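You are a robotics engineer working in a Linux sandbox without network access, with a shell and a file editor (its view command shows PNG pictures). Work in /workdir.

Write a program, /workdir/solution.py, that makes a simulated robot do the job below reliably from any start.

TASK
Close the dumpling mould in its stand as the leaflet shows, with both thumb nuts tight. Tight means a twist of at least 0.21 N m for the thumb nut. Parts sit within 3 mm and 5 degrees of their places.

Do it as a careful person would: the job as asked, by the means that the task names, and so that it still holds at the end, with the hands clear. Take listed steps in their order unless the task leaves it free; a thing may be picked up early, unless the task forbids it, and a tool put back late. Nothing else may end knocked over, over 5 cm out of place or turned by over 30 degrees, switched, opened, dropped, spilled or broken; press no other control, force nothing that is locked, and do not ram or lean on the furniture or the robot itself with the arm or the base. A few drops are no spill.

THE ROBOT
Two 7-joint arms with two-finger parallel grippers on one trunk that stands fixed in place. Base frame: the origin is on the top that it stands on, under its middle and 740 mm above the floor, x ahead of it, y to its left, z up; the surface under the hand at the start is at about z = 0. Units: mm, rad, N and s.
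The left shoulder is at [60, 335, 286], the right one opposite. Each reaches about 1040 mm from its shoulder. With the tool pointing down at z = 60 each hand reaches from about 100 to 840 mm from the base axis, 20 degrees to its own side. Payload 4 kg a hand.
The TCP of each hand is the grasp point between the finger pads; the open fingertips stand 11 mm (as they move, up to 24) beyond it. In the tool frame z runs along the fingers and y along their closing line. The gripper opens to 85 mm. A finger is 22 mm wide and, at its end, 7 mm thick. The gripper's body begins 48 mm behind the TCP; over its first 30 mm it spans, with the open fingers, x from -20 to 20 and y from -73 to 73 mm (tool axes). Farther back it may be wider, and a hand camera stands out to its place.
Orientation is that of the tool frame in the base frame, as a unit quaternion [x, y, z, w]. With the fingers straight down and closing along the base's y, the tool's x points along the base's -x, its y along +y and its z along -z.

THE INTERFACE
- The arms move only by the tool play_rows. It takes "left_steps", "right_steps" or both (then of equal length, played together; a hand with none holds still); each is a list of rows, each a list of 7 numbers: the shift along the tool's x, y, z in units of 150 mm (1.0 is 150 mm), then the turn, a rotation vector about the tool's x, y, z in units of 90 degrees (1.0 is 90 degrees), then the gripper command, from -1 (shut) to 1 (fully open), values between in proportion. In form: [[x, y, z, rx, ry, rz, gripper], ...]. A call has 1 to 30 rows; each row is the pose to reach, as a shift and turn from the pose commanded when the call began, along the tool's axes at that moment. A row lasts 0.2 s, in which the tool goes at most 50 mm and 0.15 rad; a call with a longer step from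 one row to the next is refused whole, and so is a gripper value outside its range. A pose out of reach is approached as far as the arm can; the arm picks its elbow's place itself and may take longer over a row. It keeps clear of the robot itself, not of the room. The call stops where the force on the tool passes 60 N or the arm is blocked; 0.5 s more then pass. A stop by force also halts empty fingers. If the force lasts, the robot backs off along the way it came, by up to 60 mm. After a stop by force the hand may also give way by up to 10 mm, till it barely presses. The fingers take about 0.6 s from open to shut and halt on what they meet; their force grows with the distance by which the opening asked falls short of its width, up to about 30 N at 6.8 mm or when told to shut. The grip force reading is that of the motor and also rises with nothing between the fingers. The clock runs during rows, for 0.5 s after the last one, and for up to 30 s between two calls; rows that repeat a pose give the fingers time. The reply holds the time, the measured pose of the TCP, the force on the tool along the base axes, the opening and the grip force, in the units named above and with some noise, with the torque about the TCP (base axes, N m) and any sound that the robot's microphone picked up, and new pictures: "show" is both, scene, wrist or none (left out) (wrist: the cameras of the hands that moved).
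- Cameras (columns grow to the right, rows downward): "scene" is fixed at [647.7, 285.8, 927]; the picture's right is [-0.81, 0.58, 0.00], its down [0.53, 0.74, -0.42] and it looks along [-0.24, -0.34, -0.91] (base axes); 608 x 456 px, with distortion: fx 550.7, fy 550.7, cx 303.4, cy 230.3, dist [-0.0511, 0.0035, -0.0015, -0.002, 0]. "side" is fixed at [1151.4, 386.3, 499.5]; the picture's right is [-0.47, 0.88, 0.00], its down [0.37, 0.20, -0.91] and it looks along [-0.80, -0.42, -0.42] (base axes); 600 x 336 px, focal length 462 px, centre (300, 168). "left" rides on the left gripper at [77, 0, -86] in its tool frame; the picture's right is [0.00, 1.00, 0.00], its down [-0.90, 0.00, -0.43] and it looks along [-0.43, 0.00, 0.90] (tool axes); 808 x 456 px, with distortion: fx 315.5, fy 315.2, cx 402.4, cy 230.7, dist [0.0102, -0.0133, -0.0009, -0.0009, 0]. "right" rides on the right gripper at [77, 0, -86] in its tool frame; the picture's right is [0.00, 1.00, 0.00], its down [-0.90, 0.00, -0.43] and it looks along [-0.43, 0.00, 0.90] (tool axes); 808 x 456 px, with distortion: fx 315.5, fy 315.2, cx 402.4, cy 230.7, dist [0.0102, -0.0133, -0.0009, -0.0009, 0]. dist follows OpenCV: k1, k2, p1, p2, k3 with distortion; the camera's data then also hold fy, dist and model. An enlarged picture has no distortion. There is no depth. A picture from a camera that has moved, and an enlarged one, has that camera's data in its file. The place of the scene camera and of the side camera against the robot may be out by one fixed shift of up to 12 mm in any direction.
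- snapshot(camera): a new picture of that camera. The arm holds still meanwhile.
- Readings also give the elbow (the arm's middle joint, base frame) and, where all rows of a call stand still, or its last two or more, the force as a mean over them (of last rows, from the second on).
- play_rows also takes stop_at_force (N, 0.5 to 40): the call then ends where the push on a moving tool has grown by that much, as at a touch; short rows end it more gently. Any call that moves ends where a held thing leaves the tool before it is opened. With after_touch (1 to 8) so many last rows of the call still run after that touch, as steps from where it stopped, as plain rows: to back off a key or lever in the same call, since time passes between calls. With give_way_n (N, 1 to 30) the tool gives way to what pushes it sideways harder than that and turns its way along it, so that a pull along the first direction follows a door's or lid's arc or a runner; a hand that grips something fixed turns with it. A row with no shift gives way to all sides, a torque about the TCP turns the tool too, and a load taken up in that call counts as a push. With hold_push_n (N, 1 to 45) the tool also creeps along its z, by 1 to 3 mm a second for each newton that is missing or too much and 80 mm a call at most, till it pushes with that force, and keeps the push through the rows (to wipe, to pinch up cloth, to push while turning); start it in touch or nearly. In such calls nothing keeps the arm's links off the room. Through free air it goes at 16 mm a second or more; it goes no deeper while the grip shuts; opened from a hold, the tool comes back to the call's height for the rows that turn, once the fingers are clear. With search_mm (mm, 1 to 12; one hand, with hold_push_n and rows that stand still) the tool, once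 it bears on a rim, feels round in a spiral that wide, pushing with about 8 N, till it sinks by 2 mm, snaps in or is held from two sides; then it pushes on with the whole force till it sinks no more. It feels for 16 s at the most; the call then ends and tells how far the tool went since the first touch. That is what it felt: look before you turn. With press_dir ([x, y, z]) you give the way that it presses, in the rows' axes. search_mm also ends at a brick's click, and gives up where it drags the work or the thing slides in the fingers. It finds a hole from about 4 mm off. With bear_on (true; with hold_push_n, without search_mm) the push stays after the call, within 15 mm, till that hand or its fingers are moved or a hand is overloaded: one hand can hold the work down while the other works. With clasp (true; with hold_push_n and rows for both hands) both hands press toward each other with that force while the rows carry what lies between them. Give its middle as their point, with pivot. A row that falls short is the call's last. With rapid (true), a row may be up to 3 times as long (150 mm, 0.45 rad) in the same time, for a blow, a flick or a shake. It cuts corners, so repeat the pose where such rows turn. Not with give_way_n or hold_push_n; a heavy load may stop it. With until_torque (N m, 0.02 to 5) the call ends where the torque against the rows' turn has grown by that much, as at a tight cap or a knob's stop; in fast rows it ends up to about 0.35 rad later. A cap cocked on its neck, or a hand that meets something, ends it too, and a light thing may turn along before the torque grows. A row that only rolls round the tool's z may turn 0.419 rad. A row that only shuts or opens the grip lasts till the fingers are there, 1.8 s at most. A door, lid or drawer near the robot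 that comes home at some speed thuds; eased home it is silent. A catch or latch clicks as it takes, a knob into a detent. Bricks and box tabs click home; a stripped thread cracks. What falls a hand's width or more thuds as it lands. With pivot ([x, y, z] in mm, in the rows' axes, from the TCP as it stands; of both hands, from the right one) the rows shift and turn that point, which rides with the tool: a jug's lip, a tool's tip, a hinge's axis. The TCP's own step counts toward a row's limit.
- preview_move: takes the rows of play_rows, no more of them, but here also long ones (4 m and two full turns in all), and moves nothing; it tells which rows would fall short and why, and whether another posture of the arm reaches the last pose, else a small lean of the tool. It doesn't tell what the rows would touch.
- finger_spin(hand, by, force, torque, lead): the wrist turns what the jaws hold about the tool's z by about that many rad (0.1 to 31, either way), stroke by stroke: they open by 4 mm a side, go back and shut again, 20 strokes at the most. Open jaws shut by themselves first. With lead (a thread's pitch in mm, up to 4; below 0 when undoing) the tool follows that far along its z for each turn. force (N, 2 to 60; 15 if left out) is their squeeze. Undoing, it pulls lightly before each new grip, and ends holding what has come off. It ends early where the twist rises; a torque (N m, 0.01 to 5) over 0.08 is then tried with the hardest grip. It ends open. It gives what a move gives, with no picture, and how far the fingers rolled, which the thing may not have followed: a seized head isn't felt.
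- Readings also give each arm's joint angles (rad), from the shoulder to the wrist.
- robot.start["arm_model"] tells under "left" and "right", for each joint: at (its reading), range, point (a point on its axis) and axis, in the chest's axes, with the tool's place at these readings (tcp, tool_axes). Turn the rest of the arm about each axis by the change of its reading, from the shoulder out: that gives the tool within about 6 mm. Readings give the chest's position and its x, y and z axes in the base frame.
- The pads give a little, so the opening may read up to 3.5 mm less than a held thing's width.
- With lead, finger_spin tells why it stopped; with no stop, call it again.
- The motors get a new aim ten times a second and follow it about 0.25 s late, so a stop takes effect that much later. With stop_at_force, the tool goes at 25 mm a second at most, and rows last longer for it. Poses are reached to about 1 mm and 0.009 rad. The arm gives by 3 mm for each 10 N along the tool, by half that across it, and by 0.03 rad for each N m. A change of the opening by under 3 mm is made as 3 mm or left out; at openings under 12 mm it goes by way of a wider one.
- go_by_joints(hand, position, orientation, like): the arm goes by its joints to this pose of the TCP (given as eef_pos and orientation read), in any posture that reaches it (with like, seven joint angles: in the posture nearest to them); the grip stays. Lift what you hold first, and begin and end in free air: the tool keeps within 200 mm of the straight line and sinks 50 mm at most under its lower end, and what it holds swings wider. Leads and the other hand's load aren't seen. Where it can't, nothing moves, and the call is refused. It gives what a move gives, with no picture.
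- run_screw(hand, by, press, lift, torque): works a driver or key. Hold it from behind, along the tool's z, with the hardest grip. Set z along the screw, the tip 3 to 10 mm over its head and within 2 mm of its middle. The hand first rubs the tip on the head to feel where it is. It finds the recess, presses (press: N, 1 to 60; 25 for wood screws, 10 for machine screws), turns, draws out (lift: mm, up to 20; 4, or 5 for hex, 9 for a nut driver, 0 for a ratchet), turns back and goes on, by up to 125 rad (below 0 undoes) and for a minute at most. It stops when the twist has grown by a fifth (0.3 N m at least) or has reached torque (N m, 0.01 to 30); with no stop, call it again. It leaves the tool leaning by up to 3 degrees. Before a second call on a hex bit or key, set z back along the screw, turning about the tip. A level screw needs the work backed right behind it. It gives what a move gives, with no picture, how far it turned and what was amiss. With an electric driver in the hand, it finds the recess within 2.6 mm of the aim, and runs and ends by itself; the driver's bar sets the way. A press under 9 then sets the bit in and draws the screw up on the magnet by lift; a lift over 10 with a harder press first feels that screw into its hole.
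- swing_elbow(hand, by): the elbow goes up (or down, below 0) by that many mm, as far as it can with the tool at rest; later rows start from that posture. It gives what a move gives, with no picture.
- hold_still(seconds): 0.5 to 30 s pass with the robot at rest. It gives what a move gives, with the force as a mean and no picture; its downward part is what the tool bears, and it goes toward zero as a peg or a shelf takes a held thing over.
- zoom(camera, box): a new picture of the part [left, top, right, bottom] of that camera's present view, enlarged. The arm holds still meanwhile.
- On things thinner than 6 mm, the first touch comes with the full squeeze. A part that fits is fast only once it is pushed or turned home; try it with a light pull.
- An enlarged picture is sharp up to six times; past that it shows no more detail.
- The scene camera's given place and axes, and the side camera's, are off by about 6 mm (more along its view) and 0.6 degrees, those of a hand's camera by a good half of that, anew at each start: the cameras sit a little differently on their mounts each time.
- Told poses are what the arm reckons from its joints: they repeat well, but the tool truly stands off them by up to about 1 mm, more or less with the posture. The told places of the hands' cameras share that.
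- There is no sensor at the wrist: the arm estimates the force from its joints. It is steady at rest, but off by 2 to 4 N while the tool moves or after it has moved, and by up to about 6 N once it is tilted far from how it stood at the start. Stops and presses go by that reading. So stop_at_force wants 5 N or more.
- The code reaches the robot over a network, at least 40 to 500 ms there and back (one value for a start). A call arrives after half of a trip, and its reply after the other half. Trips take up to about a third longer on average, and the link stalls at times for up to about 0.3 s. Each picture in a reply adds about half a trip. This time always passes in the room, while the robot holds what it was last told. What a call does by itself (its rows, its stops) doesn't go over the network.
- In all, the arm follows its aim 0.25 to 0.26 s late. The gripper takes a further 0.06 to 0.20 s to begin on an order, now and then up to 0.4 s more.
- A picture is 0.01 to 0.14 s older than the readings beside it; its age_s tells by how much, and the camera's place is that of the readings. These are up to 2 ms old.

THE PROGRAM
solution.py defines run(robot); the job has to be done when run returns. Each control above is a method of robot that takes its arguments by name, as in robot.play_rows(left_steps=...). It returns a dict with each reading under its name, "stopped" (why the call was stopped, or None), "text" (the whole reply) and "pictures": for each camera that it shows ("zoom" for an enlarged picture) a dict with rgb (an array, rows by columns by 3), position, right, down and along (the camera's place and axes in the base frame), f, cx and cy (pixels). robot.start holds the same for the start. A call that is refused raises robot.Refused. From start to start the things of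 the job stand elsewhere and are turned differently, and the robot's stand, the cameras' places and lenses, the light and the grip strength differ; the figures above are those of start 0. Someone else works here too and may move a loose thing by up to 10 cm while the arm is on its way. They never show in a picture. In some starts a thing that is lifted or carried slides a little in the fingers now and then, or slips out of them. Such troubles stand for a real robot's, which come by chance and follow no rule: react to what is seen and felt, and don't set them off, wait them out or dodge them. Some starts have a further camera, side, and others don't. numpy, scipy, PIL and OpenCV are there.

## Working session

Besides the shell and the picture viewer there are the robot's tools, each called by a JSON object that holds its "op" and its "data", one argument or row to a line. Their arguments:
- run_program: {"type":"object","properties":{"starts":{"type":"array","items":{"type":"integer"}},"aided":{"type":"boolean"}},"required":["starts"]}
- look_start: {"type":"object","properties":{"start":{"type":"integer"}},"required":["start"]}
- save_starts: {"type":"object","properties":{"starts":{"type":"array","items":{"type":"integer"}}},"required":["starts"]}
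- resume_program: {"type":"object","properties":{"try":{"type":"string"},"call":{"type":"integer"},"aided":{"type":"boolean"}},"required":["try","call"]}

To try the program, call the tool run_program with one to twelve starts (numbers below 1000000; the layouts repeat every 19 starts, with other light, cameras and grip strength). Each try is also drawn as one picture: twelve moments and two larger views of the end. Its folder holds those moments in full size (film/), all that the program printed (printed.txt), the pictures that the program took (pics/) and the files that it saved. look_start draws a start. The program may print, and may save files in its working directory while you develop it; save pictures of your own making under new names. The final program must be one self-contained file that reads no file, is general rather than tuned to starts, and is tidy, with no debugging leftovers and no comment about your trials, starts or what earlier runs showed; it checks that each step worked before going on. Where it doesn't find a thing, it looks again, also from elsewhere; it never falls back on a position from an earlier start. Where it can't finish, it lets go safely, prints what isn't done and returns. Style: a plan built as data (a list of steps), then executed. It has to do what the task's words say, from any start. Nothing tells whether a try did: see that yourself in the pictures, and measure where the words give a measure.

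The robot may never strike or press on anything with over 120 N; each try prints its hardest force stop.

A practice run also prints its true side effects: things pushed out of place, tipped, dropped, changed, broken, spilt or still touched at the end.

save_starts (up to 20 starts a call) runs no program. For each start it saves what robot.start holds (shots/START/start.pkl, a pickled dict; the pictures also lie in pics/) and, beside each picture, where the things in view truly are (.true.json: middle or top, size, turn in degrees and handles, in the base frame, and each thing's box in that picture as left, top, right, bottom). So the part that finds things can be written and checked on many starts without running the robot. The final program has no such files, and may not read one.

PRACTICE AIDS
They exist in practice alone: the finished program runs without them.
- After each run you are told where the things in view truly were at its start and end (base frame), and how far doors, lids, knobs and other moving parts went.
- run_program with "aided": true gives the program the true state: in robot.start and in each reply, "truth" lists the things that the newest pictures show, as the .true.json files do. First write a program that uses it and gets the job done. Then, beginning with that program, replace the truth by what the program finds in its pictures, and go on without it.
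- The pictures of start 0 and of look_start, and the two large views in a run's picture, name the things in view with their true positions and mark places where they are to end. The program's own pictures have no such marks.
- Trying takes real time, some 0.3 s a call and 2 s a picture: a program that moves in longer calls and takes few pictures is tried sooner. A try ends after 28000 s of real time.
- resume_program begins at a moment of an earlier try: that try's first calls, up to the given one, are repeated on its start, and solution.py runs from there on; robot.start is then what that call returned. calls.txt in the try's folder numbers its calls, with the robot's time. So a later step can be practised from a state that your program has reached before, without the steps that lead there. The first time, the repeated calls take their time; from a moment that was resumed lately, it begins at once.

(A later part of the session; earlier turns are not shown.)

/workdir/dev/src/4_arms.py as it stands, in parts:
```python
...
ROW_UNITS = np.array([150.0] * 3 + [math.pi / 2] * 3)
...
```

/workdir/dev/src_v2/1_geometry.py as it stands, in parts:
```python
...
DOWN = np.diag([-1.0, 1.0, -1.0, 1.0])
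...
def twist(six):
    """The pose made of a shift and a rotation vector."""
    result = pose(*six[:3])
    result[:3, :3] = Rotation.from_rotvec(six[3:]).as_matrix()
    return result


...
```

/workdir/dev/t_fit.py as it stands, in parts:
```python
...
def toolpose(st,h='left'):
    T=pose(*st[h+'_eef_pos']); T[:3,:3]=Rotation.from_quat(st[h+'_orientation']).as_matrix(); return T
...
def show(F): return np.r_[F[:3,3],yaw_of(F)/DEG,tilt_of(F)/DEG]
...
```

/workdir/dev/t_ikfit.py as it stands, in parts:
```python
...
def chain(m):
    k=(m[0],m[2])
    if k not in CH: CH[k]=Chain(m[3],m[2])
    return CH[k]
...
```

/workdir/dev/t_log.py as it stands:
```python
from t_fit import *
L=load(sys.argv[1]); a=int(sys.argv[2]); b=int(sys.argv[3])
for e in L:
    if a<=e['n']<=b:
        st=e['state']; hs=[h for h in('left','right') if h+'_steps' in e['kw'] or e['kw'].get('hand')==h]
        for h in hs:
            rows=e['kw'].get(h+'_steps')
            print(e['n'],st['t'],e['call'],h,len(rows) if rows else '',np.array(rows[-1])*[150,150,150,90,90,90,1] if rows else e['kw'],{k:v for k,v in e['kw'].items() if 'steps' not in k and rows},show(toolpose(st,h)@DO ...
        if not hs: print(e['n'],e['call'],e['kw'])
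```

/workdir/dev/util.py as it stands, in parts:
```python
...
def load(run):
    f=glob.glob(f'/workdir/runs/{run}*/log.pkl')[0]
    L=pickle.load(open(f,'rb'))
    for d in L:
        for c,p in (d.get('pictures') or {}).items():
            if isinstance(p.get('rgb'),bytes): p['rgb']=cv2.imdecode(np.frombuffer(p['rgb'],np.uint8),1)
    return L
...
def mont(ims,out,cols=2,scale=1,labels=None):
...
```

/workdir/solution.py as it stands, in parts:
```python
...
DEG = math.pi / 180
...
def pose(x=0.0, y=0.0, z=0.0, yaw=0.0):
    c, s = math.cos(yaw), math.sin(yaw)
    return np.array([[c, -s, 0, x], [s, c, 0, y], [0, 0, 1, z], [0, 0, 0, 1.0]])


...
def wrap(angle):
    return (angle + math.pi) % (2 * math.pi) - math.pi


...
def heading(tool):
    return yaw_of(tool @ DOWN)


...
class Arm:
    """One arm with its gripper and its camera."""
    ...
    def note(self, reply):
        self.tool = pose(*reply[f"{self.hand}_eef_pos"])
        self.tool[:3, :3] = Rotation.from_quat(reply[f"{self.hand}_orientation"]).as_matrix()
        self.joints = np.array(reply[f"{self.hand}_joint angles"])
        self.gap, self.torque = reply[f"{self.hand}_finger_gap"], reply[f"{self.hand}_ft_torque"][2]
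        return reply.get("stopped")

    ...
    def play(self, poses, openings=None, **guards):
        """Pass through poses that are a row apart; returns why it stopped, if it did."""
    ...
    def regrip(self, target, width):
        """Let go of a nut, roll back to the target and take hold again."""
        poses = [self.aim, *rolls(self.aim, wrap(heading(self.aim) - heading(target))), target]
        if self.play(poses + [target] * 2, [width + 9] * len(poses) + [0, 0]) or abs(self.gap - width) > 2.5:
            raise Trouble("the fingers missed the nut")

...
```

```bash
cd /workdir/runs; head -3 024_start10/calls.txt | cut -c1-300; grep -n "t=39[0-9]\|t=40[0-9]\| 39[0-9]\.\| 40[0-9]\." 024_start10/calls.txt | head -12 | cut -c1-200; cd ../dev; python3 t_log.py 024_start10 240 256 | cut -c1-260; grep -B3 -A14 "something is in the way" ../runs/024_start17/trace.txt | head -48 | cut -c1-230
```

```text
1 0.1 s snapshot
2 0.2 s snapshot
3 0.3 s snapshot
241:241 390.1 s play_rows
242:242 394.7 s play_rows
243:243 397.4 s play_rows
244:244 401.6 s play_rows
245:245 402.4 s play_rows
246:246 403.1 s play_rows
247:247 403.9 s play_rows
248:248 404.6 s play_rows
249:249 405.5 s play_rows
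250:250 406.2 s play_rows
251:251 406.9 s play_rows
252:252 407.9 s play_rows
240 387.5 play_rows left 14 [   0.    0.    0.   -0.   -0. -110.   -1.] {} [ 381.3   117.7   101.8  -154.23    0.41] F [-2.5, 2.7, -0.5] Tz 0.16 gap 30.0 [ 0.67  0.48  0.12  2.   -0.09  0.67 -0.94] 
241 390.1 play_rows left 10 [  0.   0.   0.   0.   0. 110.  -1.] {'until_torque': 0.28} [382.2  119.5  101.4   95.75   0.46] F [-2.4, 6.1, -0.3] Tz 0.11 gap 30.0 [ 0.28  0.52 -0.41  2.    0.33  0.69  0.57] 
242 394.7 play_rows left 14 [   0.    0.    0.   -0.   -0. -110.   -1.] {} [ 381.7   117.8   101.3  -154.23    0.36] F [-1.0, 3.4, 0.3] Tz 0.1 gap 30.0 [ 0.68  0.48  0.12  2.   -0.09  0.67 -0.95] 
243 397.4 play_rows left 10 [  0.   0.   0.   0.   0. 110.  -1.] {'until_torque': 0.28} [382.6  116.5  101.4   95.84   0.26] F [0.0, 0.2, -0.1] Tz 0.07 gap 30.0 [ 0.29  0.52 -0.41  1.99  0.32  0.69  0.57] 
244 401.6 play_rows left 14 [   0.    0.    0.   -0.   -0. -110.   -1.] {} [ 381.5   117.8   101.3  -154.23    0.23] F [-2.0, 1.9, -0.3] Tz -0.08 gap 30.0 [ 0.67  0.48  0.12  2.01 -0.09  0.66 -0.94] 
245 402.4 play_rows left 1 [ 0.  0.  0.  0.  0.  8. -1.] {} [ 381.6   117.8   101.2  -161.94    0.57] F [-2.2, 4.3, 0.1] Tz 0.22 gap 30.0 [ 0.65  0.48  0.09  2.   -0.06  0.67 -0.84] 
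246 403.1 play_rows left 1 [ 0. -0.  0.  0.  0.  8. -1.] {} [ 381.9   118.    101.1  -169.56    0.34] F [-2.0, 4.1, 0.1] Tz 0.29 gap 30.0 [ 0.62  0.48  0.05  2.   -0.03  0.66 -0.73] 
247 403.9 play_rows left 1 [ 0.  0.  0.  0.  0.  8. -1.] {} [ 381.9   118.2   101.   -178.05    0.26] F [-2.6, 3.0, 1.0] Tz 0.24 gap 29.5 [ 0.58  0.48  0.01  2.   -0.    0.66 -0.61] 
248 404.6 play_rows left 1 [ 0.  0.  0.  0.  0.  8. -1.] {} [381.7  118.3  101.   174.04   0.32] F [-3.1, 2.0, 0.4] Tz 0.22 gap 30.0 [ 0.56  0.48 -0.03  2.    0.03  0.67 -0.5 ] 
249 405.5 play_rows left 1 [ 0.  0.  0.  0.  0.  8. -1.] {} [382.7  118.2  101.1  165.86   0.32] F [0.9, 3.8, -0.5] Tz 0.28 gap 29.5 [ 0.53  0.48 -0.07  2.    0.06  0.66 -0.39] 
250 406.2 play_rows left 1 [ 0.  0.  0.  0.  0.  8. -1.] {} [382.4  118.3  101.1  158.1    0.51] F [-0.4, 3.3, -0.4] Tz 0.27 gap 30.0 [ 0.5   0.49 -0.11  2.    0.09  0.67 -0.29] 
251 406.9 play_rows left 1 [ 0.  0.  0.  0.  0.  8. -1.] {} [382.7  118.1  101.1  150.09   0.26] F [0.7, 4.5, -0.4] Tz 0.21 gap 29.5 [ 0.47  0.49 -0.15  2.    0.12  0.66 -0.18] 
252 407.9 play_rows left 1 [ 0.  0.  0.  0.  0.  8. -1.] {} [383.   117.7  101.2  141.97   0.47] F [-0.1, 3.2, -1.0] Tz 0.34 gap 30.0 [ 0.45  0.49 -0.18  2.    0.15  0.66 -0.07] 
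253 411.2 play_rows left 10 [  0.   0.   0.   0.   0. -64.  -1.] {} [ 381.7   118.2   101.8  -154.35    0.26] F [-1.5, 3.4, 0.5] Tz -0.01 gap 30.0 [ 0.67  0.48  0.12  2.01 -0.09  0.66 -0.94] 
254 412.0 play_rows left 1 [ 0.  0.  0.  0.  0.  8. -1.] {} [ 381.8   118.3   101.6  -161.94    0.26] F [-1.0, 3.6, 0.2] Tz 0.19 gap 30.0 [ 0.64  0.48  0.08  2.   -0.06  0.67 -0.83] 
255 412.7 play_rows left 1 [ 0. -0.  0.  0.  0.  8. -1.] {} [ 382.1   118.4   101.6  -169.67    0.36] F [-1.5, 2.0, 0.8] Tz 0.24 gap 30.0 [ 0.62  0.48  0.05  2.   -0.03  0.67 -0.73] 
256 413.4 play_rows left 1 [ 0.  0.  0.  0.  0.  8. -1.] {} [ 381.7   118.4   101.6  -177.94    0.49] F [-2.7, 3.1, 0.0] Tz 0.06 gap 30.0 [ 0.58  0.48  0.01  2.   -0.    0.67 -0.61] 
  [154 t208] feel([ 252.71  145.6   107.18 -132.38    1.37]) -> False err [-0.41  0.2   3.22] F [-1.2, -1.9, 2.8]
      [155] STOPPED stopped in row 3 (left hand): the force on the tool changed by as much as was asked; the commanded pose now lies on the row's line, as far along as th
  [155 t209] feel([ 252.71  145.6   116.38 -132.38    1.37]) -> False err [-0.41  0.3  -5.98] F [0.0, -5.2, 0.8]
  [155 t209] insert(left, thumb nut by the pink half) !! something is in the way of the thumb nut by the pink half
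  [155 t209] place(thumb nut by the pink half) !! something is in the way of the thumb nut by the pink half
Could not start the first thumb nut: something is in the way of the thumb nut by the pink half.
  [158 t214] reach(left) -> True at [ 239.8    -0.8    59.4  -132.1     1.18] q [ 1.07  0.56  0.01  2.05 -0.03  0.54 -1.87] droop 0 gap 29.9
      [159] STOPPED stopped in row 9 (left hand): the force on the tool changed by as much as was asked; the commanded pose now lies on the row's line, as far along as th
  [159 t216] feel([ 240.22   -0.75   26.38 -132.1     1.3 ]) -> False err [-0.32  0.05  5.62] F [-0.4, -1.5, 3.9]
  [161 t219] put_down(left) -> None 
  [163 t222] reach(left) -> True at [303.9  139.4  145.   172.55   0.  ] q [ 0.55  0.26 -0.14  2.18  0.05  0.71 -0.59] droop 0 gap 39.6
    best_of -> Fit([295.36 141.9    0.14  -7.81   0.  ] q0.84 n118) (0.0s)
  [164 t222] sight_stand(_) -> Fit([295.36 141.9    0.14  -7.81   0.  ] q0.84 n118) 
    best_of -> Fit([297.26 142.26  66.78  -8.11   0.07] q0.86 n159) (0.0s)
  [164 t222] confirm(left, funnel plate) -> 0.78 
  [164 t222] recover(None) -> None 
  [166 t224] reach(left) -> True at [240.1   -0.7  145.1  172.66   0.11] q [ 0.93  0.39 -0.19  1.97  0.1   0.79 -1.04] droop 1 gap 49.7
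    best_of -> Fit([239.12  -1.17   0.    -0.     0.  ] q0.62 n50) (0.1s)
    best_of -> Fit([162.97  74.09   0.     0.     0.  ] q0.00 n0) (0.0s)
    best_of -> Fit([144.79 -55.06   0.     0.     0.  ] q0.00 n0) (0.0s)
--
  [261 t382] feel([ 247.16  148.3   107.25 -132.96    0.25]) -> False err [-0.56  0.5   2.45] F [-1.2, -4.1, 2.8]
      [262] STOPPED stopped in row 3 (left hand): the force on the tool changed by as much as was asked; the commanded pose now lies on the row's line, as far along as th
  [262 t383] feel([ 247.16  148.3   116.45 -132.96    0.25]) -> False err [-0.56  0.3  -6.75] F [-1.5, -4.0, 2.2]
  [262 t383] insert(left, thumb nut by the pink half) !! something is in the way of the thumb nut by the pink half
  [262 t383] place(thumb nut by the pink half) !! something is in the way of the thumb nut by the pink half
Could not start the first thumb nut: something is in the way of the thumb nut by the pink half.
  [265 t388] reach(left) -> True at [ 240.4     0.     59.   -132.87    0.11] q [ 1.25  0.56  0.25  2.08 -0.27  0.53 -1.62] droop 2 gap 29.9
      [266] STOPPED stopped in row 10 (left hand): the force on the tool changed by as much as was asked; the commanded pose now lies on the row's line, as far along as t
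  [266 t390] feel([ 240.4    -0.09   26.29 -132.93    0.19]) -> False err [0.2  0.19 5.21] F [-1.8, -2.6, 1.6]
  [268 t393] put_down(left) -> None 
  [270 t396] reach(left) -> True at [297.9  141.1  144.9  172.2    0.26] q [ 0.81  0.24  0.17  2.2  -0.07  0.7  -0.45] droop 0 gap 40.0
    best_of -> Fit([290.12 143.36   0.11  -8.34   0.  ] q0.81 n111) (0.0s)
  [271 t396] sight_stand(_) -> Fit([290.12 143.36   0.11  -8.34   0.  ] q0.81 n111) 
    best_of -> Fit([292.18 143.69  67.04  -8.56   0.08] q0.91 n166) (0.0s)
  [271 t396] confirm(left, funnel plate) -> 1.04 
  [271 t396] recover(None) -> None 
  [273 t399] reach(left) -> True at [239.9   -0.4  144.7  171.85   0.11] q [ 1.14  0.38  0.09  1.98 -0.04  0.78 -0.88] droop 0 gap 49.9
    best_of -> Fit([240.28  -0.76   0.    -0.     0.  ] q0.60 n48) (0.0s)
    best_of -> Fit([144.97 -54.95   0.     0.     0.  ] q0.00 n0) (0.0s)
    best_of -> Fit([162.47  77.55   0.     0.     0.  ] q0.00 n0) (0.0s)
--
  [363 t571] feel([ 241.78  149.77  106.72 -133.48    0.21]) -> False err [-0.58  0.53  2.28] F [0.1, -1.9, 2.2]
      [364] STOPPED stopped in row 2 (left hand): the force on the tool changed by as much as was asked; the commanded pose now lies on the row's line, as far along as th
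  [364 t573] feel([ 241.78  149.77  115.92 -133.48    0.21]) -> False err [-0.68  0.53 -6.92] F [-0.3, -0.6, 1.7]
  [364 t573] insert(left, thumb nut by the pink half) !! something is in the way of the thumb nut by the pink half
  [364 t573] place(thumb nut by the pink half) !! something is in the way of the thumb nut by the pink half
Could not start the first thumb nut: something is in the way of the thumb nut by the pink half.
```

```bash
cd /workdir/dev; python3 - <<'E' | cut -c1-250
from t_fit import *
L=load('024_start17')
for e in L:
    if 141<=e['n']<=160 or 256<=e['n']<=264:
        st=e['state']; tr=[(t['name'][:5],t['centre'],t['yaw'],t['tilt']) for t in e.get('truth') or [] if ('nut' in t['name'] and t['centre'][0]>200) or 'stand' in t['name'] or 'plate' in t['name']]
        print(e['n'],e['call'][:6],show(toolpose(st,'left')@DOWN),st['left_force'],st['left_finger_gap'],tr,(e['stopped'] or '')[:20])
ims=[list(e['pictures'].values())[0]['rgb'] for e in L if e.get('pictures') and 148<=e['n']<=156]
mont(ims,'a',2)
E
grep -n "\[1[45][0-9] " ../runs/024_start17/trace.txt | grep -v best_of | cut -c1-220 | tail -14
```

```text
141 play_r [ 298.2    21.     68.2  -149.98    0.32] [-0.4, -3.2, 2.1] 48.1 [('mould', [303.0, 141.0, 41.0], -7.0, 0), ('funne', [304.0, 141.0, 82.0], -7.0, 0), ('thumb', [507.0, -1.0, 9.0], 72.0, 0), ('thumb', [298.0, 22.0, 9.0], -133.0, 0)] 
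142 snapsh [ 298.2    21.     68.2  -149.98    0.32] [-0.4, -3.2, 2.1] 48.1 [('mould', [303.0, 141.0, 41.0], -7.0, 0), ('funne', [304.0, 141.0, 82.0], -7.0, 0), ('thumb', [507.0, -1.0, 9.0], 72.0, 0), ('thumb', [298.0, 22.0, 9.0], -133.0, 0)] 
143 play_r [ 298.     21.1    68.3  -149.98    0.32] [-0.3, -3.2, 2.2] 48.1 [('mould', [303.0, 141.0, 41.0], -7.0, 0), ('funne', [304.0, 141.0, 82.0], -7.0, 0), ('thumb', [507.0, -1.0, 9.0], 72.0, 0), ('thumb', [298.0, 22.0, 9.0], -133.0, 0)] 
144 play_r [ 297.9    21.3    30.1  -149.98    0.23] [0.3, -3.9, 3.3] 48.1 [('mould', [303.0, 141.0, 41.0], -7.0, 0), ('funne', [304.0, 141.0, 82.0], -7.0, 0), ('thumb', [507.0, -1.0, 9.0], 72.0, 0), ('thumb', [298.0, 22.0, 9.0], -133.0, 0)] 
145 snapsh [ 297.9    21.3    30.1  -149.98    0.23] [0.3, -3.9, 3.3] 48.1 [('mould', [303.0, 141.0, 41.0], -7.0, 0), ('funne', [304.0, 141.0, 82.0], -7.0, 0), ('thumb', [507.0, -1.0, 9.0], 72.0, 0), ('thumb', [298.0, 22.0, 9.0], -133.0, 0)] 
146 play_r [ 298.     21.1    30.3  -149.98    0.23] [0.3, -4.3, 2.8] 29.9 [('mould', [303.0, 141.0, 41.0], -7.0, 0), ('funne', [304.0, 141.0, 82.0], -7.0, 0), ('thumb', [507.0, -1.0, 9.0], 72.0, 0), ('thumb', [298.0, 22.0, 9.0], -133.0, 1)] 
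147 play_r [ 298.1    21.1    57.6  -149.98    0.23] [-0.2, -1.5, -0.2] 29.9 [('mould', [303.0, 141.0, 41.0], -7.0, 0), ('funne', [304.0, 141.0, 82.0], -7.0, 0), ('thumb', [507.0, -1.0, 9.0], 72.0, 0), ('thumb', [298.0, 22.0, 36.0], -133.0, 1)] 
148 previe [ 298.1    21.1    57.6  -149.98    0.23] [-0.2, -1.5, -0.2] 29.9 [('mould', [303.0, 141.0, 41.0], -7.0, 0), ('funne', [304.0, 141.0, 82.0], -7.0, 0), ('thumb', [507.0, -1.0, 9.0], 72.0, 0), ('thumb', [298.0, 22.0, 36.0], -133.0, 1)] 
149 play_r [ 251.6   147.1   129.6  -132.1     0.26] [-0.6, -3.5, 1.4] 29.9 [('mould', [303.0, 141.0, 41.0], -7.0, 0), ('funne', [304.0, 141.0, 82.0], -7.0, 0), ('thumb', [507.0, -1.0, 9.0], 72.0, 0), ('thumb', [252.0, 148.0, 108.0], -115.0, 0)] 
150 snapsh [ 251.6   147.1   129.6  -132.1     0.26] [-0.6, -3.5, 1.4] 29.9 [('mould', [303.0, 141.0, 41.0], -7.0, 0), ('funne', [304.0, 141.0, 82.0], -7.0, 0), ('thumb', [507.0, -1.0, 9.0], 72.0, 0), ('thumb', [252.0, 148.0, 108.0], -115.0, 0)] 
151 play_r [ 252.6   146.    116.5  -132.1     1.34] [-0.9, -3.0, 3.3] 29.9 [('mould', [303.0, 141.0, 41.0], -7.0, 0), ('funne', [304.0, 141.0, 82.0], -7.0, 0), ('thumb', [507.0, -1.0, 9.0], 72.0, 0), ('thumb', [252.0, 147.0, 95.0], -115.0, 1)] 
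152 snapsh [ 252.6   146.    116.5  -132.1     1.34] [-0.9, -3.0, 3.3] 29.9 [('mould', [303.0, 141.0, 41.0], -7.0, 0), ('funne', [304.0, 141.0, 82.0], -7.0, 0), ('thumb', [507.0, -1.0, 9.0], 72.0, 0), ('thumb', [252.0, 147.0, 95.0], -115.0, 1)] 
153 play_r [ 252.7   145.9   116.7  -132.1     1.18] [-1.0, -3.1, 3.3] 29.9 [('mould', [303.0, 141.0, 41.0], -7.0, 0), ('funne', [304.0, 141.0, 82.0], -7.0, 0), ('thumb', [507.0, -1.0, 9.0], 72.0, 0), ('thumb', [252.0, 147.0, 95.0], -115.0, 1)] 
154 play_r [ 252.3   145.8   110.4  -132.1     1.18] [-1.2, -1.9, 2.8] 29.9 [('mould', [304.0, 141.0, 41.0], -7.0, 0), ('funne', [304.0, 141.0, 82.0], -7.0, 0), ('thumb', [507.0, -1.0, 9.0], 72.0, 0), ('thumb', [252.0, 147.0, 88.0], -115.0, 0)] stopp
155 play_r [ 252.3   145.9   110.4  -132.1     1.18] [0.0, -5.2, 0.8] 29.9 [('mould', [304.0, 141.0, 41.0], -7.0, 0), ('funne', [304.0, 141.0, 82.0], -7.0, 0), ('thumb', [507.0, -1.0, 9.0], 72.0, 0), ('thumb', [252.0, 147.0, 88.0], -115.0, 0)] stoppe
156 play_r [ 252.5   146.2   145.5  -132.1     1.28] [-1.4, -3.1, 0.1] 29.9 [('mould', [298.0, 142.0, 41.0], -7.0, 0), ('funne', [297.0, 143.0, 82.0], -8.0, 0), ('thumb', [507.0, -1.0, 9.0], 72.0, 0), ('thumb', [252.0, 147.0, 122.0], -115.0, 3)] 
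157 previe [ 252.5   146.2   145.5  -132.1     1.28] [-1.4, -3.1, 0.1] 29.9 [('mould', [298.0, 142.0, 41.0], -7.0, 0), ('funne', [297.0, 143.0, 82.0], -8.0, 0), ('thumb', [507.0, -1.0, 9.0], 72.0, 0), ('thumb', [252.0, 147.0, 122.0], -115.0, 3)] 
158 play_r [ 239.8    -0.8    59.4  -132.1     1.18] [-0.3, -1.6, 0.0] 29.9 [('mould', [298.0, 142.0, 41.0], -7.0, 0), ('funne', [297.0, 143.0, 82.0], -8.0, 0), ('thumb', [507.0, -1.0, 9.0], 72.0, 0), ('thumb', [240.0, 0.0, 36.0], -115.0, 3)] 
159 play_r [ 239.9    -0.7    32.   -132.1     1.28] [-0.4, -1.5, 3.9] 29.9 [('mould', [298.0, 142.0, 41.0], -7.0, 0), ('funne', [297.0, 143.0, 82.0], -8.0, 0), ('thumb', [507.0, -1.0, 9.0], 72.0, 0), ('thumb', [239.0, 0.0, 9.0], -115.0, 2)] stopped 
160 play_r [ 239.9    -0.7    31.9  -132.1     1.28] [-0.2, -1.5, 3.6] 39.6 [('mould', [298.0, 142.0, 41.0], -7.0, 0), ('funne', [297.0, 143.0, 82.0], -8.0, 0), ('thumb', [507.0, -1.0, 9.0], 72.0, 0), ('thumb', [239.0, 0.0, 9.0], -115.0, 0)] 
256 play_r [ 243.8   149.4   129.5  -133.23    0.  ] [-0.6, -4.6, 1.5] 29.9 [('mould', [298.0, 142.0, 41.0], -7.0, 0), ('funne', [297.0, 143.0, 82.0], -8.0, 0), ('thumb', [507.0, -1.0, 9.0], 72.0, 0), ('thumb', [243.0, 150.0, 108.0], 140.0, 0)] 
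257 snapsh [ 243.8   149.4   129.5  -133.23    0.  ] [-0.6, -4.6, 1.5] 29.9 [('mould', [298.0, 142.0, 41.0], -7.0, 0), ('funne', [297.0, 143.0, 82.0], -8.0, 0), ('thumb', [507.0, -1.0, 9.0], 72.0, 0), ('thumb', [243.0, 149.0, 108.0], 140.0, 0)] 
258 play_r [ 247.    148.3   116.7  -132.71    0.  ] [-0.8, -2.3, 3.3] 29.9 [('mould', [298.0, 142.0, 41.0], -7.0, 0), ('funne', [297.0, 143.0, 82.0], -8.0, 0), ('thumb', [507.0, -1.0, 9.0], 72.0, 0), ('thumb', [247.0, 148.0, 95.0], 140.0, 0)] 
259 snapsh [ 247.    148.3   116.7  -132.71    0.  ] [-0.8, -2.3, 3.3] 29.9 [('mould', [298.0, 142.0, 41.0], -7.0, 0), ('funne', [297.0, 143.0, 82.0], -8.0, 0), ('thumb', [507.0, -1.0, 9.0], 72.0, 0), ('thumb', [247.0, 148.0, 95.0], 140.0, 0)] 
260 play_r [ 246.8   148.4   115.7  -132.71    0.  ] [-0.4, -1.9, 2.7] 29.9 [('mould', [298.0, 142.0, 41.0], -7.0, 0), ('funne', [297.0, 143.0, 82.0], -8.0, 0), ('thumb', [507.0, -1.0, 9.0], 72.0, 0), ('thumb', [246.0, 149.0, 94.0], 140.0, 0)] 
261 play_r [ 246.6   148.8   109.7  -132.97    0.11] [-1.2, -4.1, 2.8] 29.9 [('mould', [298.0, 142.0, 41.0], -7.0, 0), ('funne', [297.0, 143.0, 82.0], -8.0, 0), ('thumb', [507.0, -1.0, 9.0], 72.0, 0), ('thumb', [246.0, 149.0, 88.0], 140.0, 0)] stoppe
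262 play_r [ 246.6   148.6   109.7  -132.97    0.26] [-1.5, -4.0, 2.2] 29.9 [('mould', [298.0, 142.0, 41.0], -7.0, 0), ('funne', [297.0, 142.0, 82.0], -7.0, 0), ('thumb', [507.0, -1.0, 9.0], 72.0, 0), ('thumb', [246.0, 148.0, 88.0], 141.0, 0)] stoppe
263 play_r [ 246.7   149.    144.6  -132.87    0.11] [-1.5, -3.3, 0.4] 29.9 [('mould', [292.0, 144.0, 41.0], -8.0, 0), ('funne', [292.0, 144.0, 82.0], -8.0, 0), ('thumb', [507.0, -1.0, 9.0], 72.0, 0), ('thumb', [246.0, 149.0, 122.0], 142.0, 3)] 
264 previe [ 246.7   149.    144.6  -132.87    0.11] [-1.5, -3.3, 0.4] 29.9 [('mould', [292.0, 144.0, 41.0], -8.0, 0), ('funne', [292.0, 144.0, 82.0], -8.0, 0), ('thumb', [507.0, -1.0, 9.0], 72.0, 0), ('thumb', [246.0, 149.0, 122.0], 142.0, 3)] 
157:  [145 t196] check_unmoved(left, thumb nut, [297.79  21.13   0.01  -0.     0.  ]) -> [297.66  21.43  -0.01   0.     0.  ] 
158:  [147 t198] pick(left, thumb nut, [297.73  20.85  -0.    -0.     0.  ], Grasp([   0.      0.     30.16 -150.      0.  ] w30 m18 c0.0)) -> None at [ 298.1    21.1    57.6  -149.98    0.23] q [ 0.89  0.58 -0.03  2.03 
159:  [149 t202] reach(left) -> True at [ 251.6   147.1   129.6  -132.1     0.26] q [ 0.78  0.21  0.03  2.33 -0.    0.61 -1.59] droop 0 gap 29.9
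161:  [150 t202] sight_load(left, _) -> Body([251.74 147.55  99.57  17.88   1.36]) hold [ 0.32 -0.11 30.03] [  0.69  -1.9  149.97]
162:  [150 t202] sight_stand(_, (Body([251.74 147.55  99.57  17.88   1.36]))) -> Fit([303.89 139.81   0.01  -7.37   0.01] q0.81 n59) 
163:  [151 t204] feel([ 252.8   145.69  117.02 -132.37    1.49]) -> True err [-0.2   0.31 -0.52] F [-0.9, -3.0, 3.3]
165:  [152 t204] sight_load(left, _) -> Body([252.11 146.65  87.12  17.88   0.16]) hold [ 0.24 -0.12 29.39] [  0.49  -1.79 149.97]
166:  [152 t204] sight_stand(_, (Body([252.11 146.65  87.12  17.88   0.16]))) -> Fit([303.83 139.65   0.04  -7.38   0.01] q0.80 n57) 
168:  [154 t208] feel([ 252.71  145.6   107.18 -132.38    1.37]) -> False err [-0.41  0.2   3.22] F [-1.2, -1.9, 2.8]
170:  [155 t209] feel([ 252.71  145.6   116.38 -132.38    1.37]) -> False err [-0.41  0.3  -5.98] F [0.0, -5.2, 0.8]
171:  [155 t209] insert(left, thumb nut by the pink half) !! something is in the way of the thumb nut by the pink half
172:  [155 t209] place(thumb nut by the pink half) !! something is in the way of the thumb nut by the pink half
174:  [158 t214] reach(left) -> True at [ 239.8    -0.8    59.4  -132.1     1.18] q [ 1.07  0.56  0.01  2.05 -0.03  0.54 -1.87] droop 0 gap 29.9
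176:  [159 t216] feel([ 240.22   -0.75   26.38 -132.1     1.3 ]) -> False err [-0.32  0.05  5.62] F [-0.4, -1.5, 3.9]
```

View /workdir/pics/a.png

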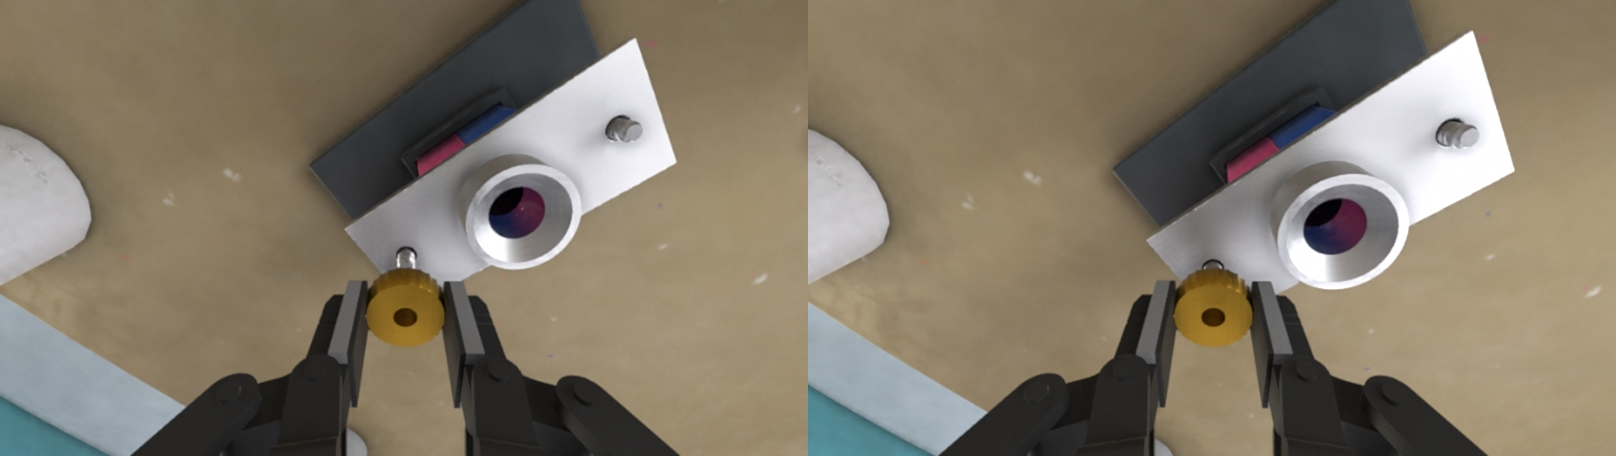

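```bash
cd /workdir/dev; cat > exp11.py <<'E'

# ---- experiment
np.set_printoptions(suppress=True,precision=2,linewidth=200)
def run(robot):
    import pickle
    st=dict(pickle.load(open('/workdir/runs/024_start10/start.pkl','rb')))
    class R:
        start=st
        def __getattr__(s,n): return getattr(robot,n)
    arm=Arm(R(),'left'); arm.note(robot.start); arm.aim=arm.tool; arm.opening=0
    print('limits',arm.chain.limits.T, 'q',arm.joints)
    home=pose(*arm.tool[:3,3],heading(arm.tool))@DOWN
    def row(a): return [0,0,0,0,0,a/90,-1]
    for name,angs in (('unwrapped',np.arange(20,221,20)),('wrapped',(np.arange(20,221,20)+180)%360-180),('too far',np.arange(20,341,20))):
        print(name,robot.preview_move(left_steps=[row(float(a)) for a in angs])['text'][-220:])
    def nut():
        r=robot.hold_still(seconds=0.5)
        return [(t['centre'],t['yaw']) for t in r.get('truth') or [] if ('nut' in t['name'] and 60<t['centre'][2]<83) or 'stand' in t['name']]
    def proto(name,rowsets,passes,**kw):
        idle,load=[],[]
        for p in range(passes):
            arm.regrip(home,30); idle.append(arm.torque)
            for rs in rowsets:
                arm.play([arm.aim@pose(yaw=a*DEG) for a in rs],**kw); load.append(arm.torque)
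        print(name,'idle',np.mean(idle).round(3),'load',np.mean(load).round(3),'sd',np.std(load).round(3),np.array(load),'q',arm.joints,nut())
    for k in range(2):
        proto('8',[[8]]*8,2)
        proto('23',[[23]]*4,4)
        proto('3',[[3]]*8,2)
        proto('slowfast',[[2,4,6,29]]*3,4)
    for tq in (0.15,0.21,0.26,0.32,0.45,0.8):
        for k in range(2):
            arm.regrip(home,30); h=heading(arm.tool)
            r=robot.finger_spin(hand='left',by=0.7,force=60,torque=tq,lead=1.25); arm.note(r); arm.aim=arm.tool
            print('spin',tq,'turned',round(wrap(h-heading(arm.tool))/DEG),r['stopped'],{k:v for k,v in r.items() if k not in('pictures','text','truth','stopped') and not k.startswith(('right','chest','left'))},arm.tool[:3,3],arm.joints[6],nut())
    print(r['text'])
E
cat src/*.py exp11.py > ../solution.py
```

```text
(no output)
```

{"op": "resume_program", "data": {
  "try": "024_start10",
  "call": 253,
  "aided": true
}}

```text
start 10: the program ran to its end; ended at 793 s after 191 calls; force stops 0; side effects: none; picture: runs/025_start10/film.png
truly, at the start (base frame, mm): mould stand middle [428.0, 92.0, 41.0], turned -29.0 degrees; pink mould half middle [592.0, 106.0, 26.0], turned 81.0 degrees; blue mould half middle [431.0, -102.0, 26.0], turned -47.0 degrees; funnel plate middle [787.0, 100.0, 16.0], turned -84.0 degrees; thumb nut middle [457.0, -32.0, 9.0], turned 179.0 degrees; thumb nut middle [232.0, 41.0, 9.0], turned 138.0 degrees; leaflet middle [511.0, -261.0, 133.0], turned 178.0 degrees
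truly, at the end (base frame, mm): mould stand middle [427.0, 93.0, 41.0], turned -30.0 degrees; pink mould half middle [416.0, 99.0, 40.0], turned -30.0 degrees; blue mould half middle [439.0, 86.0, 40.0], turned 150.0 degrees; funnel plate middle [427.0, 93.0, 82.0], turned 150.0 degrees; thumb nut middle [382.0, 119.0, 80.0], turned -65.0 degrees; thumb nut middle [472.0, 67.0, 88.0], turned 173.0 degrees; leaflet middle [511.0, -261.0, 133.0], turned 178.0 degrees
[381.3 118.6 101.3] -2.004 [([427.0, 93.0, 41.0], -30.0), ([382.0, 118.0, 80.0], -64.0)]
spin 0.21 turned 9 the twist at the wrist rose to the torque asked for {'t': 688.7, 'fingers rolled': 0.017, 'strokes': 2} [381.3 118.6 101. ] -2.03 [([427.0, 93.0, 41.0], -30.0), ([382.0, 118.0, 80.0], -64.0)]
spin 0.26 turned 25 the twist at the wrist rose to the torque asked for {'t': 706.9, 'fingers rolled': 0.384, 'strokes': 2} [381.2 119.  101.3] -1.749 [([427.0, 93.0, 41.0], -30.0), ([382.0, 118.0, 80.0], -64.0)]
spin 0.26 turned 39 None {'t': 726.3, 'fingers rolled': 0.698, 'strokes': 2} [382.2 118.9 101.6] -1.339 [([427.0, 93.0, 41.0], -30.0), ([382.0, 118.0, 80.0], -64.0)]
spin 0.32 turned 40 None {'t': 737.8, 'fingers rolled': 0.698, 'strokes': 1} [381.1 118.  101.8] -0.92 [([427.0, 93.0, 41.0], -30.0), ([382.0, 118.0, 80.0], -64.0)]
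spin 0.32 turned 40 None {'t': 749.3, 'fingers rolled': 0.698, 'strokes': 1} [381.5 119.  101.7] -0.628 [([427.0, 93.0, 41.0], -30.0), ([382.0, 118.0, 80.0], -65.0)]
spin 0.45 turned 40 None {'t': 760.8, 'fingers rolled': 0.698, 'strokes': 1} [380.9 118.9 101.7] -0.524 [([427.0, 93.0, 41.0], -30.0), ([382.0, 119.0, 80.0], -65.0)]
spin 0.45 turned 41 None {'t': 772.3, 'fingers rolled': 0.698, 'strokes': 1} [381.6 118.7 101.6] -0.452 [([427.0, 93.0, 41.0], -30.0), ([382.0, 119.0, 80.0], -65.0)]
spin 0.8 turned 40 None {'t': 782.0, 'fingers rolled': 0.698, 'strokes': 1} [381.  119.2 101.7] -0.449 [([427.0, 93.0, 41.0], -30.0), ([382.0, 119.0, 80.0], -65.0)]
spin 0.8 turned 40 None {'t': 791.6, 'fingers rolled': 0.698, 'strokes': 1} [381.1 119.1 102.1] -0.44 [([427.0, 93.0, 41.0], -30.0), ([382.0, 119.0, 80.0], -65.0)]
t: 791.6
left_eef_pos: [381.1, 119.1, 102.1]
left_orientation: [0.992, -0.126, -0.002, 0.0]
left_force: [-0.5, 1.0, -1.2]
left_mean force: [-0.48, 0.89, -1.23]
left_ft_torque: [-0.11, -0.06, 0.12]
left_finger_gap: 45.1
left_finger_force: 0.0
left_joint angles: [0.463, 0.483, -0.155, 2.002, 0.115, 0.667, -0.44]
left_elbow: [237.1, 248.0, 659.0]
right_eef_pos: [319.6, -660.7, 380.2]
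right_orientation: [-0.434, 0.901, 0.001, 0.0]
right_force: [-1.6, 1.5, -0.2]
right_mean force: [-1.63, 1.45, -0.15]
right_ft_torque: [-0.25, -0.17, -0.19]
right_finger_gap: 62.4
right_finger_force: 0.0
right_joint angles: [-0.291, 0.316, 0.895, 1.347, -0.244, 1.595, -1.087]
right_elbow: [186.9, -376.0, 684.2]
chest position: [-0.2, -0.3, 285.8]
chest axes: [[1.0, 0.0, 0.0], [0.0, 1.0, 0.0], [0.0, 0.0, 1.0]]
fingers rolled: 0.698
strokes: 1
```

```bash
head -c 6500 /workdir/runs/025_start10/printed.txt | cut -c1-330
```

```text
limits [[-3.05 -2.2  -3.05  0.03 -3.05 -2.04 -3.05]
 [ 3.05  2.2   3.05  2.53  3.05  2.04  3.05]] q [ 0.67  0.48  0.12  2.01 -0.09  0.66 -0.94]
unwrapped every row is in reach
wrapped every row is in reach
too far left hand would fall short: row 16, 17 (row 16: joint 6, 7 at its end (1 is at the shoulder); short by 1.0 mm and 0.157 rad; another posture of the arm reaches the last pose)
8 idle 0.0 load 0.174 sd 0.06 [0.2  0.22 0.1  0.19 0.16 0.3  0.16 0.23 0.14 0.13 0.04 0.21 0.21 0.2  0.1  0.2 ] q [ 0.44  0.49 -0.19  2.    0.14  0.67 -0.06] [([427.0, 92.0, 41.0], -30.0), ([382.0, 118.0, 80.0], -55.0)]
23 idle -0.025 load 0.214 sd 0.095 [ 0.21  0.23  0.27  0.13  0.17  0.2   0.1  -0.01  0.13  0.35  0.39  0.24  0.28  0.23  0.29  0.22] q [-0.15  1.47 -1.87  1.97  1.36  1.8  -0.7 ] [([427.0, 93.0, 41.0], -30.0), ([382.0, 118.0, 80.0], -58.0)]
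3 idle -0.005 load 0.235 sd 0.087 [0.27 0.34 0.36 0.29 0.29 0.35 0.3  0.26 0.16 0.23 0.18 0.05 0.1  0.15 0.24 0.19] q [-0.2   1.31 -1.7   1.97  1.27  1.58 -1.82] [([427.0, 92.0, 41.0], -30.0), ([382.0, 118.0, 80.0], -59.0)]
slowfast idle -0.073 load 0.154 sd 0.075 [0.21 0.12 0.07 0.05 0.22 0.24 0.03 0.1  0.16 0.18 0.21 0.26] q [-0.16  1.48 -1.87  1.98  1.36  1.8  -0.8 ] [([427.0, 93.0, 41.0], -30.0), ([382.0, 118.0, 80.0], -61.0)]
8 idle -0.005 load 0.172 sd 0.075 [0.1  0.26 0.3  0.15 0.2  0.18 0.12 0.   0.28 0.21 0.25 0.15 0.13 0.11 0.16 0.15] q [-0.19  1.39 -1.78  1.98  1.32  1.68 -1.17] [([427.0, 93.0, 41.0], -30.0), ([382.0, 118.0, 80.0], -62.0)]
23 idle -0.013 load 0.154 sd 0.068 [0.22 0.2  0.09 0.06 0.29 0.15 0.18 0.2  0.21 0.15 0.1  0.17 0.2  0.07 0.16 0.02] q [-0.15  1.5  -1.89  1.98  1.37  1.84 -0.71] [([427.0, 93.0, 41.0], -30.0), ([382.0, 118.0, 80.0], -63.0)]
3 idle 0.025 load 0.246 sd 0.038 [0.19 0.23 0.18 0.25 0.25 0.21 0.32 0.32 0.26 0.25 0.25 0.25 0.28 0.21 0.25 0.24] q [-0.21  1.28 -1.67  1.98  1.26  1.54 -1.81] [([427.0, 93.0, 41.0], -30.0), ([382.0, 118.0, 80.0], -63.0)]
slowfast idle -0.04 load 0.218 sd 0.054 [0.18 0.31 0.23 0.18 0.19 0.25 0.18 0.22 0.26 0.23 0.28 0.1 ] q [-0.18  1.42 -1.81  1.98  1.33  1.72 -0.78] [([427.0, 93.0, 41.0], -30.0), ([382.0, 118.0, 80.0], -64.0)]
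spin 0.15 turned 9 the twist at the wrist rose to the torque asked for {'t': 640.4, 'fingers rolled': 0.0, 'strokes': 2} [381.5 118.6 101.4] -2.051 [([427.0, 93.0, 41.0], -30.0), ([382.0, 118.0, 80.0], -64.0)]
spin 0.15 turned 1 the twist at the wrist rose to the torque asked for {'t': 656.2, 'fingers rolled': 0.0, 'strokes': 2} [381.4 118.4 101.6] -2.185 [([427.0, 93.0, 41.0], -30.0), ([382.0, 118.0, 80.0], -64.0)]
spin 0.21 turned 11 the twist at the wrist rose to the torque asked for {'t': 672.5, 'fingers rolled': 0.017, 'strokes': 2} [381.3 118.6 101.3] -2.004 [([427.0, 93.0, 41.0], -30.0), ([382.0, 118.0, 80.0], -64.0)]
spin 0.21 turned 9 the twist at the wrist rose to the torque asked for {'t': 688.7, 'fingers rolled': 0.017, 'strokes': 2} [381.3 118.6 101. ] -2.03 [([427.0, 93.0, 41.0], -30.0), ([382.0, 118.0, 80.0], -64.0)]
spin 0.26 turned 25 the twist at the wrist rose to the torque asked for {'t': 706.9, 'fingers rolled': 0.384, 'strokes': 2} [381.2 119.  101.3] -1.749 [([427.0, 93.0, 41.0], -30.0), ([382.0, 118.0, 80.0], -64.0)]
spin 0.26 turned 39 None {'t': 726.3, 'fingers rolled': 0.698, 'strokes': 2} [382.2 118.9 101.6] -1.339 [([427.0, 93.0, 41.0], -30.0), ([382.0, 118.0, 80.0], -64.0)]
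spin 0.32 turned 40 None {'t': 737.8, 'fingers rolled': 0.698, 'strokes': 1} [381.1 118.  101.8] -0.92 [([427.0, 93.0, 41.0], -30.0), ([382.0, 118.0, 80.0], -64.0)]
spin 0.32 turned 40 None {'t': 749.3, 'fingers rolled': 0.698, 'strokes': 1} [381.5 119.  101.7] -0.628 [([427.0, 93.0, 41.0], -30.0), ([382.0, 118.0, 80.0], -65.0)]
spin 0.45 turned 40 None {'t': 760.8, 'fingers rolled': 0.698, 'strokes': 1} [380.9 118.9 101.7] -0.524 [([427.0, 93.0, 41.0], -30.0), ([382.0, 119.0, 80.0], -65.0)]
spin 0.45 turned 41 None {'t': 772.3, 'fingers rolled': 0.698, 'strokes': 1} [381.6 118.7 101.6] -0.452 [([427.0, 93.0, 41.0], -30.0), ([382.0, 119.0, 80.0], -65.0)]
spin 0.8 turned 40 None {'t': 782.0, 'fingers rolled': 0.698, 'strokes': 1} [381.  119.2 101.7] -0.449 [([427.0, 93.0, 41.0], -30.0), ([382.0, 119.0, 80.0], -65.0)]
spin 0.8 turned 40 None {'t': 791.6, 'fingers rolled': 0.698, 'strokes': 1} [381.1 119.1 102.1] -0.44 [([427.0, 93.0, 41.0], -30.0), ([382.0, 119.0, 80.0], -65.0)]
t: 791.6
left_eef_pos: [381.1, 119.1, 102.1]
left_orientation: [0.992, -0.126, -0.002, 0.0]
left_force: [-0.5, 1.0, -1.2]
left_mean force: [-0.48, 0.89, -1.23]
left_ft_torque: [-0.11, -0.06, 0.12]
left_finger_gap: 45.1
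left_finger_force: 0.0
left_joint angles: [0.463, 0.483, -0.155, 2.002, 0.115, 0.667, -0.44]
left_elbow: [237.1, 248.0, 659.0]
right_eef_pos: [319.6, -660.7, 380.2]
right_orientation: [-0.434, 0.901, 0.001, 0.0]
right_force: [-1.6, 1.5, -0.2]
right_mean force: [-1.63, 1.45, -0.15]
right_ft_torque: [-0.25, -0.17, -0.19]
right_finger_gap: 62.4
right_finger_force: 0.0
right_joint angles: [-0.291, 0.316, 0.895, 1.347, -0.244, 1.595, -1.087]
right_elbow: [186.9, -376.0, 684.2]
chest position: [-0.2, -0.3, 285.8]
chest axes: [[1.0, 0.0, 0.0], [0.0, 1.0, 0.0], [0.0, 0.0, 1.0]]
fingers rolled: 0.698
strokes: 1
```

```bash
cd /workdir/dev; python3 - <<'E' | cut -c1-250
from t_fit import *
L=load('024_start7')
for e in L:
    if e['n'] in (1069,1070):
        st=e['state']; T=toolpose(st,'right'); print(e['n'],st['right_joint angles'],e['text'])
        if e['n']==1069:
            for r in e['kw']['right_steps']: print('   ',show(T@twist(np.array(r[:6])*ROW_UNITS)@DOWN))
E
sed -n '/\[1068 t2534\] pick/,/\[1071 t2534\] insert/p' ../runs/024_start7/trace.txt | cut -c1-250
```

```text
1069 [0.548, 0.49, 0.349, 2.297, -0.412, 0.41, -1.426] right hand would fall short: row 24, 25, 26, 27, 28, 29, 30 (row 24: joint 6, 7 at its end (1 is at the shoulder); short by 4.0 mm and 1.466 rad; another posture of the arm reaches the last pose)
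  [1068 t2534] pick(right, thumb nut, [ 357.19 -242.43   -0.     -0.      0.  ], Grasp([ 0.    0.   30.16 90.    0.  ] w30 m18 c0.0)) -> None at [ 356.7  -243.     57.3    90.      0.16] q [ 0.55  0.49  0.35  2.3  -0.41  0.41 -1.43] droop 4 gap 29.5
    preview: right hand would fall short: row 24, 25, 26, 27, 28, 29, 30 (row 24: joint 6, 7 at its end (1 is at the shoulder); short by 4.0 mm and 1.466 rad; another posture of the arm reaches the last pose)
    preview: right hand would fall short: row 23, 24, 25, 26 (row 23: joint 7 at its end (1 is at the shoulder); short by 2.0 mm and 1.71 rad; another posture of the arm reaches the last pose)
    preview: right hand would fall short: row 16, 17, 18, 19, 20, 21, 22, 23, 24, 25, 26, 27 (row 16: joint 6, 7 at its end (1 is at the shoulder); short by 2.0 mm and 0.628 rad; another posture of the arm reaches the last pose)
  [1071 t2534] reach(right) -> False at [ 356.7  -243.     57.3    90.      0.16] q [ 0.55  0.49  0.35  2.3  -0.41  0.41 -1.43] droop 4 gap 29.5
  [1071 t2534] insert(right, thumb nut by the blue half) !! the right arm has no clear way to its goalTraceback (most recent call last):
  File "<stdin>", line 7, in <module>
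NameError: name 'ROW_UNITS' is not defined
```

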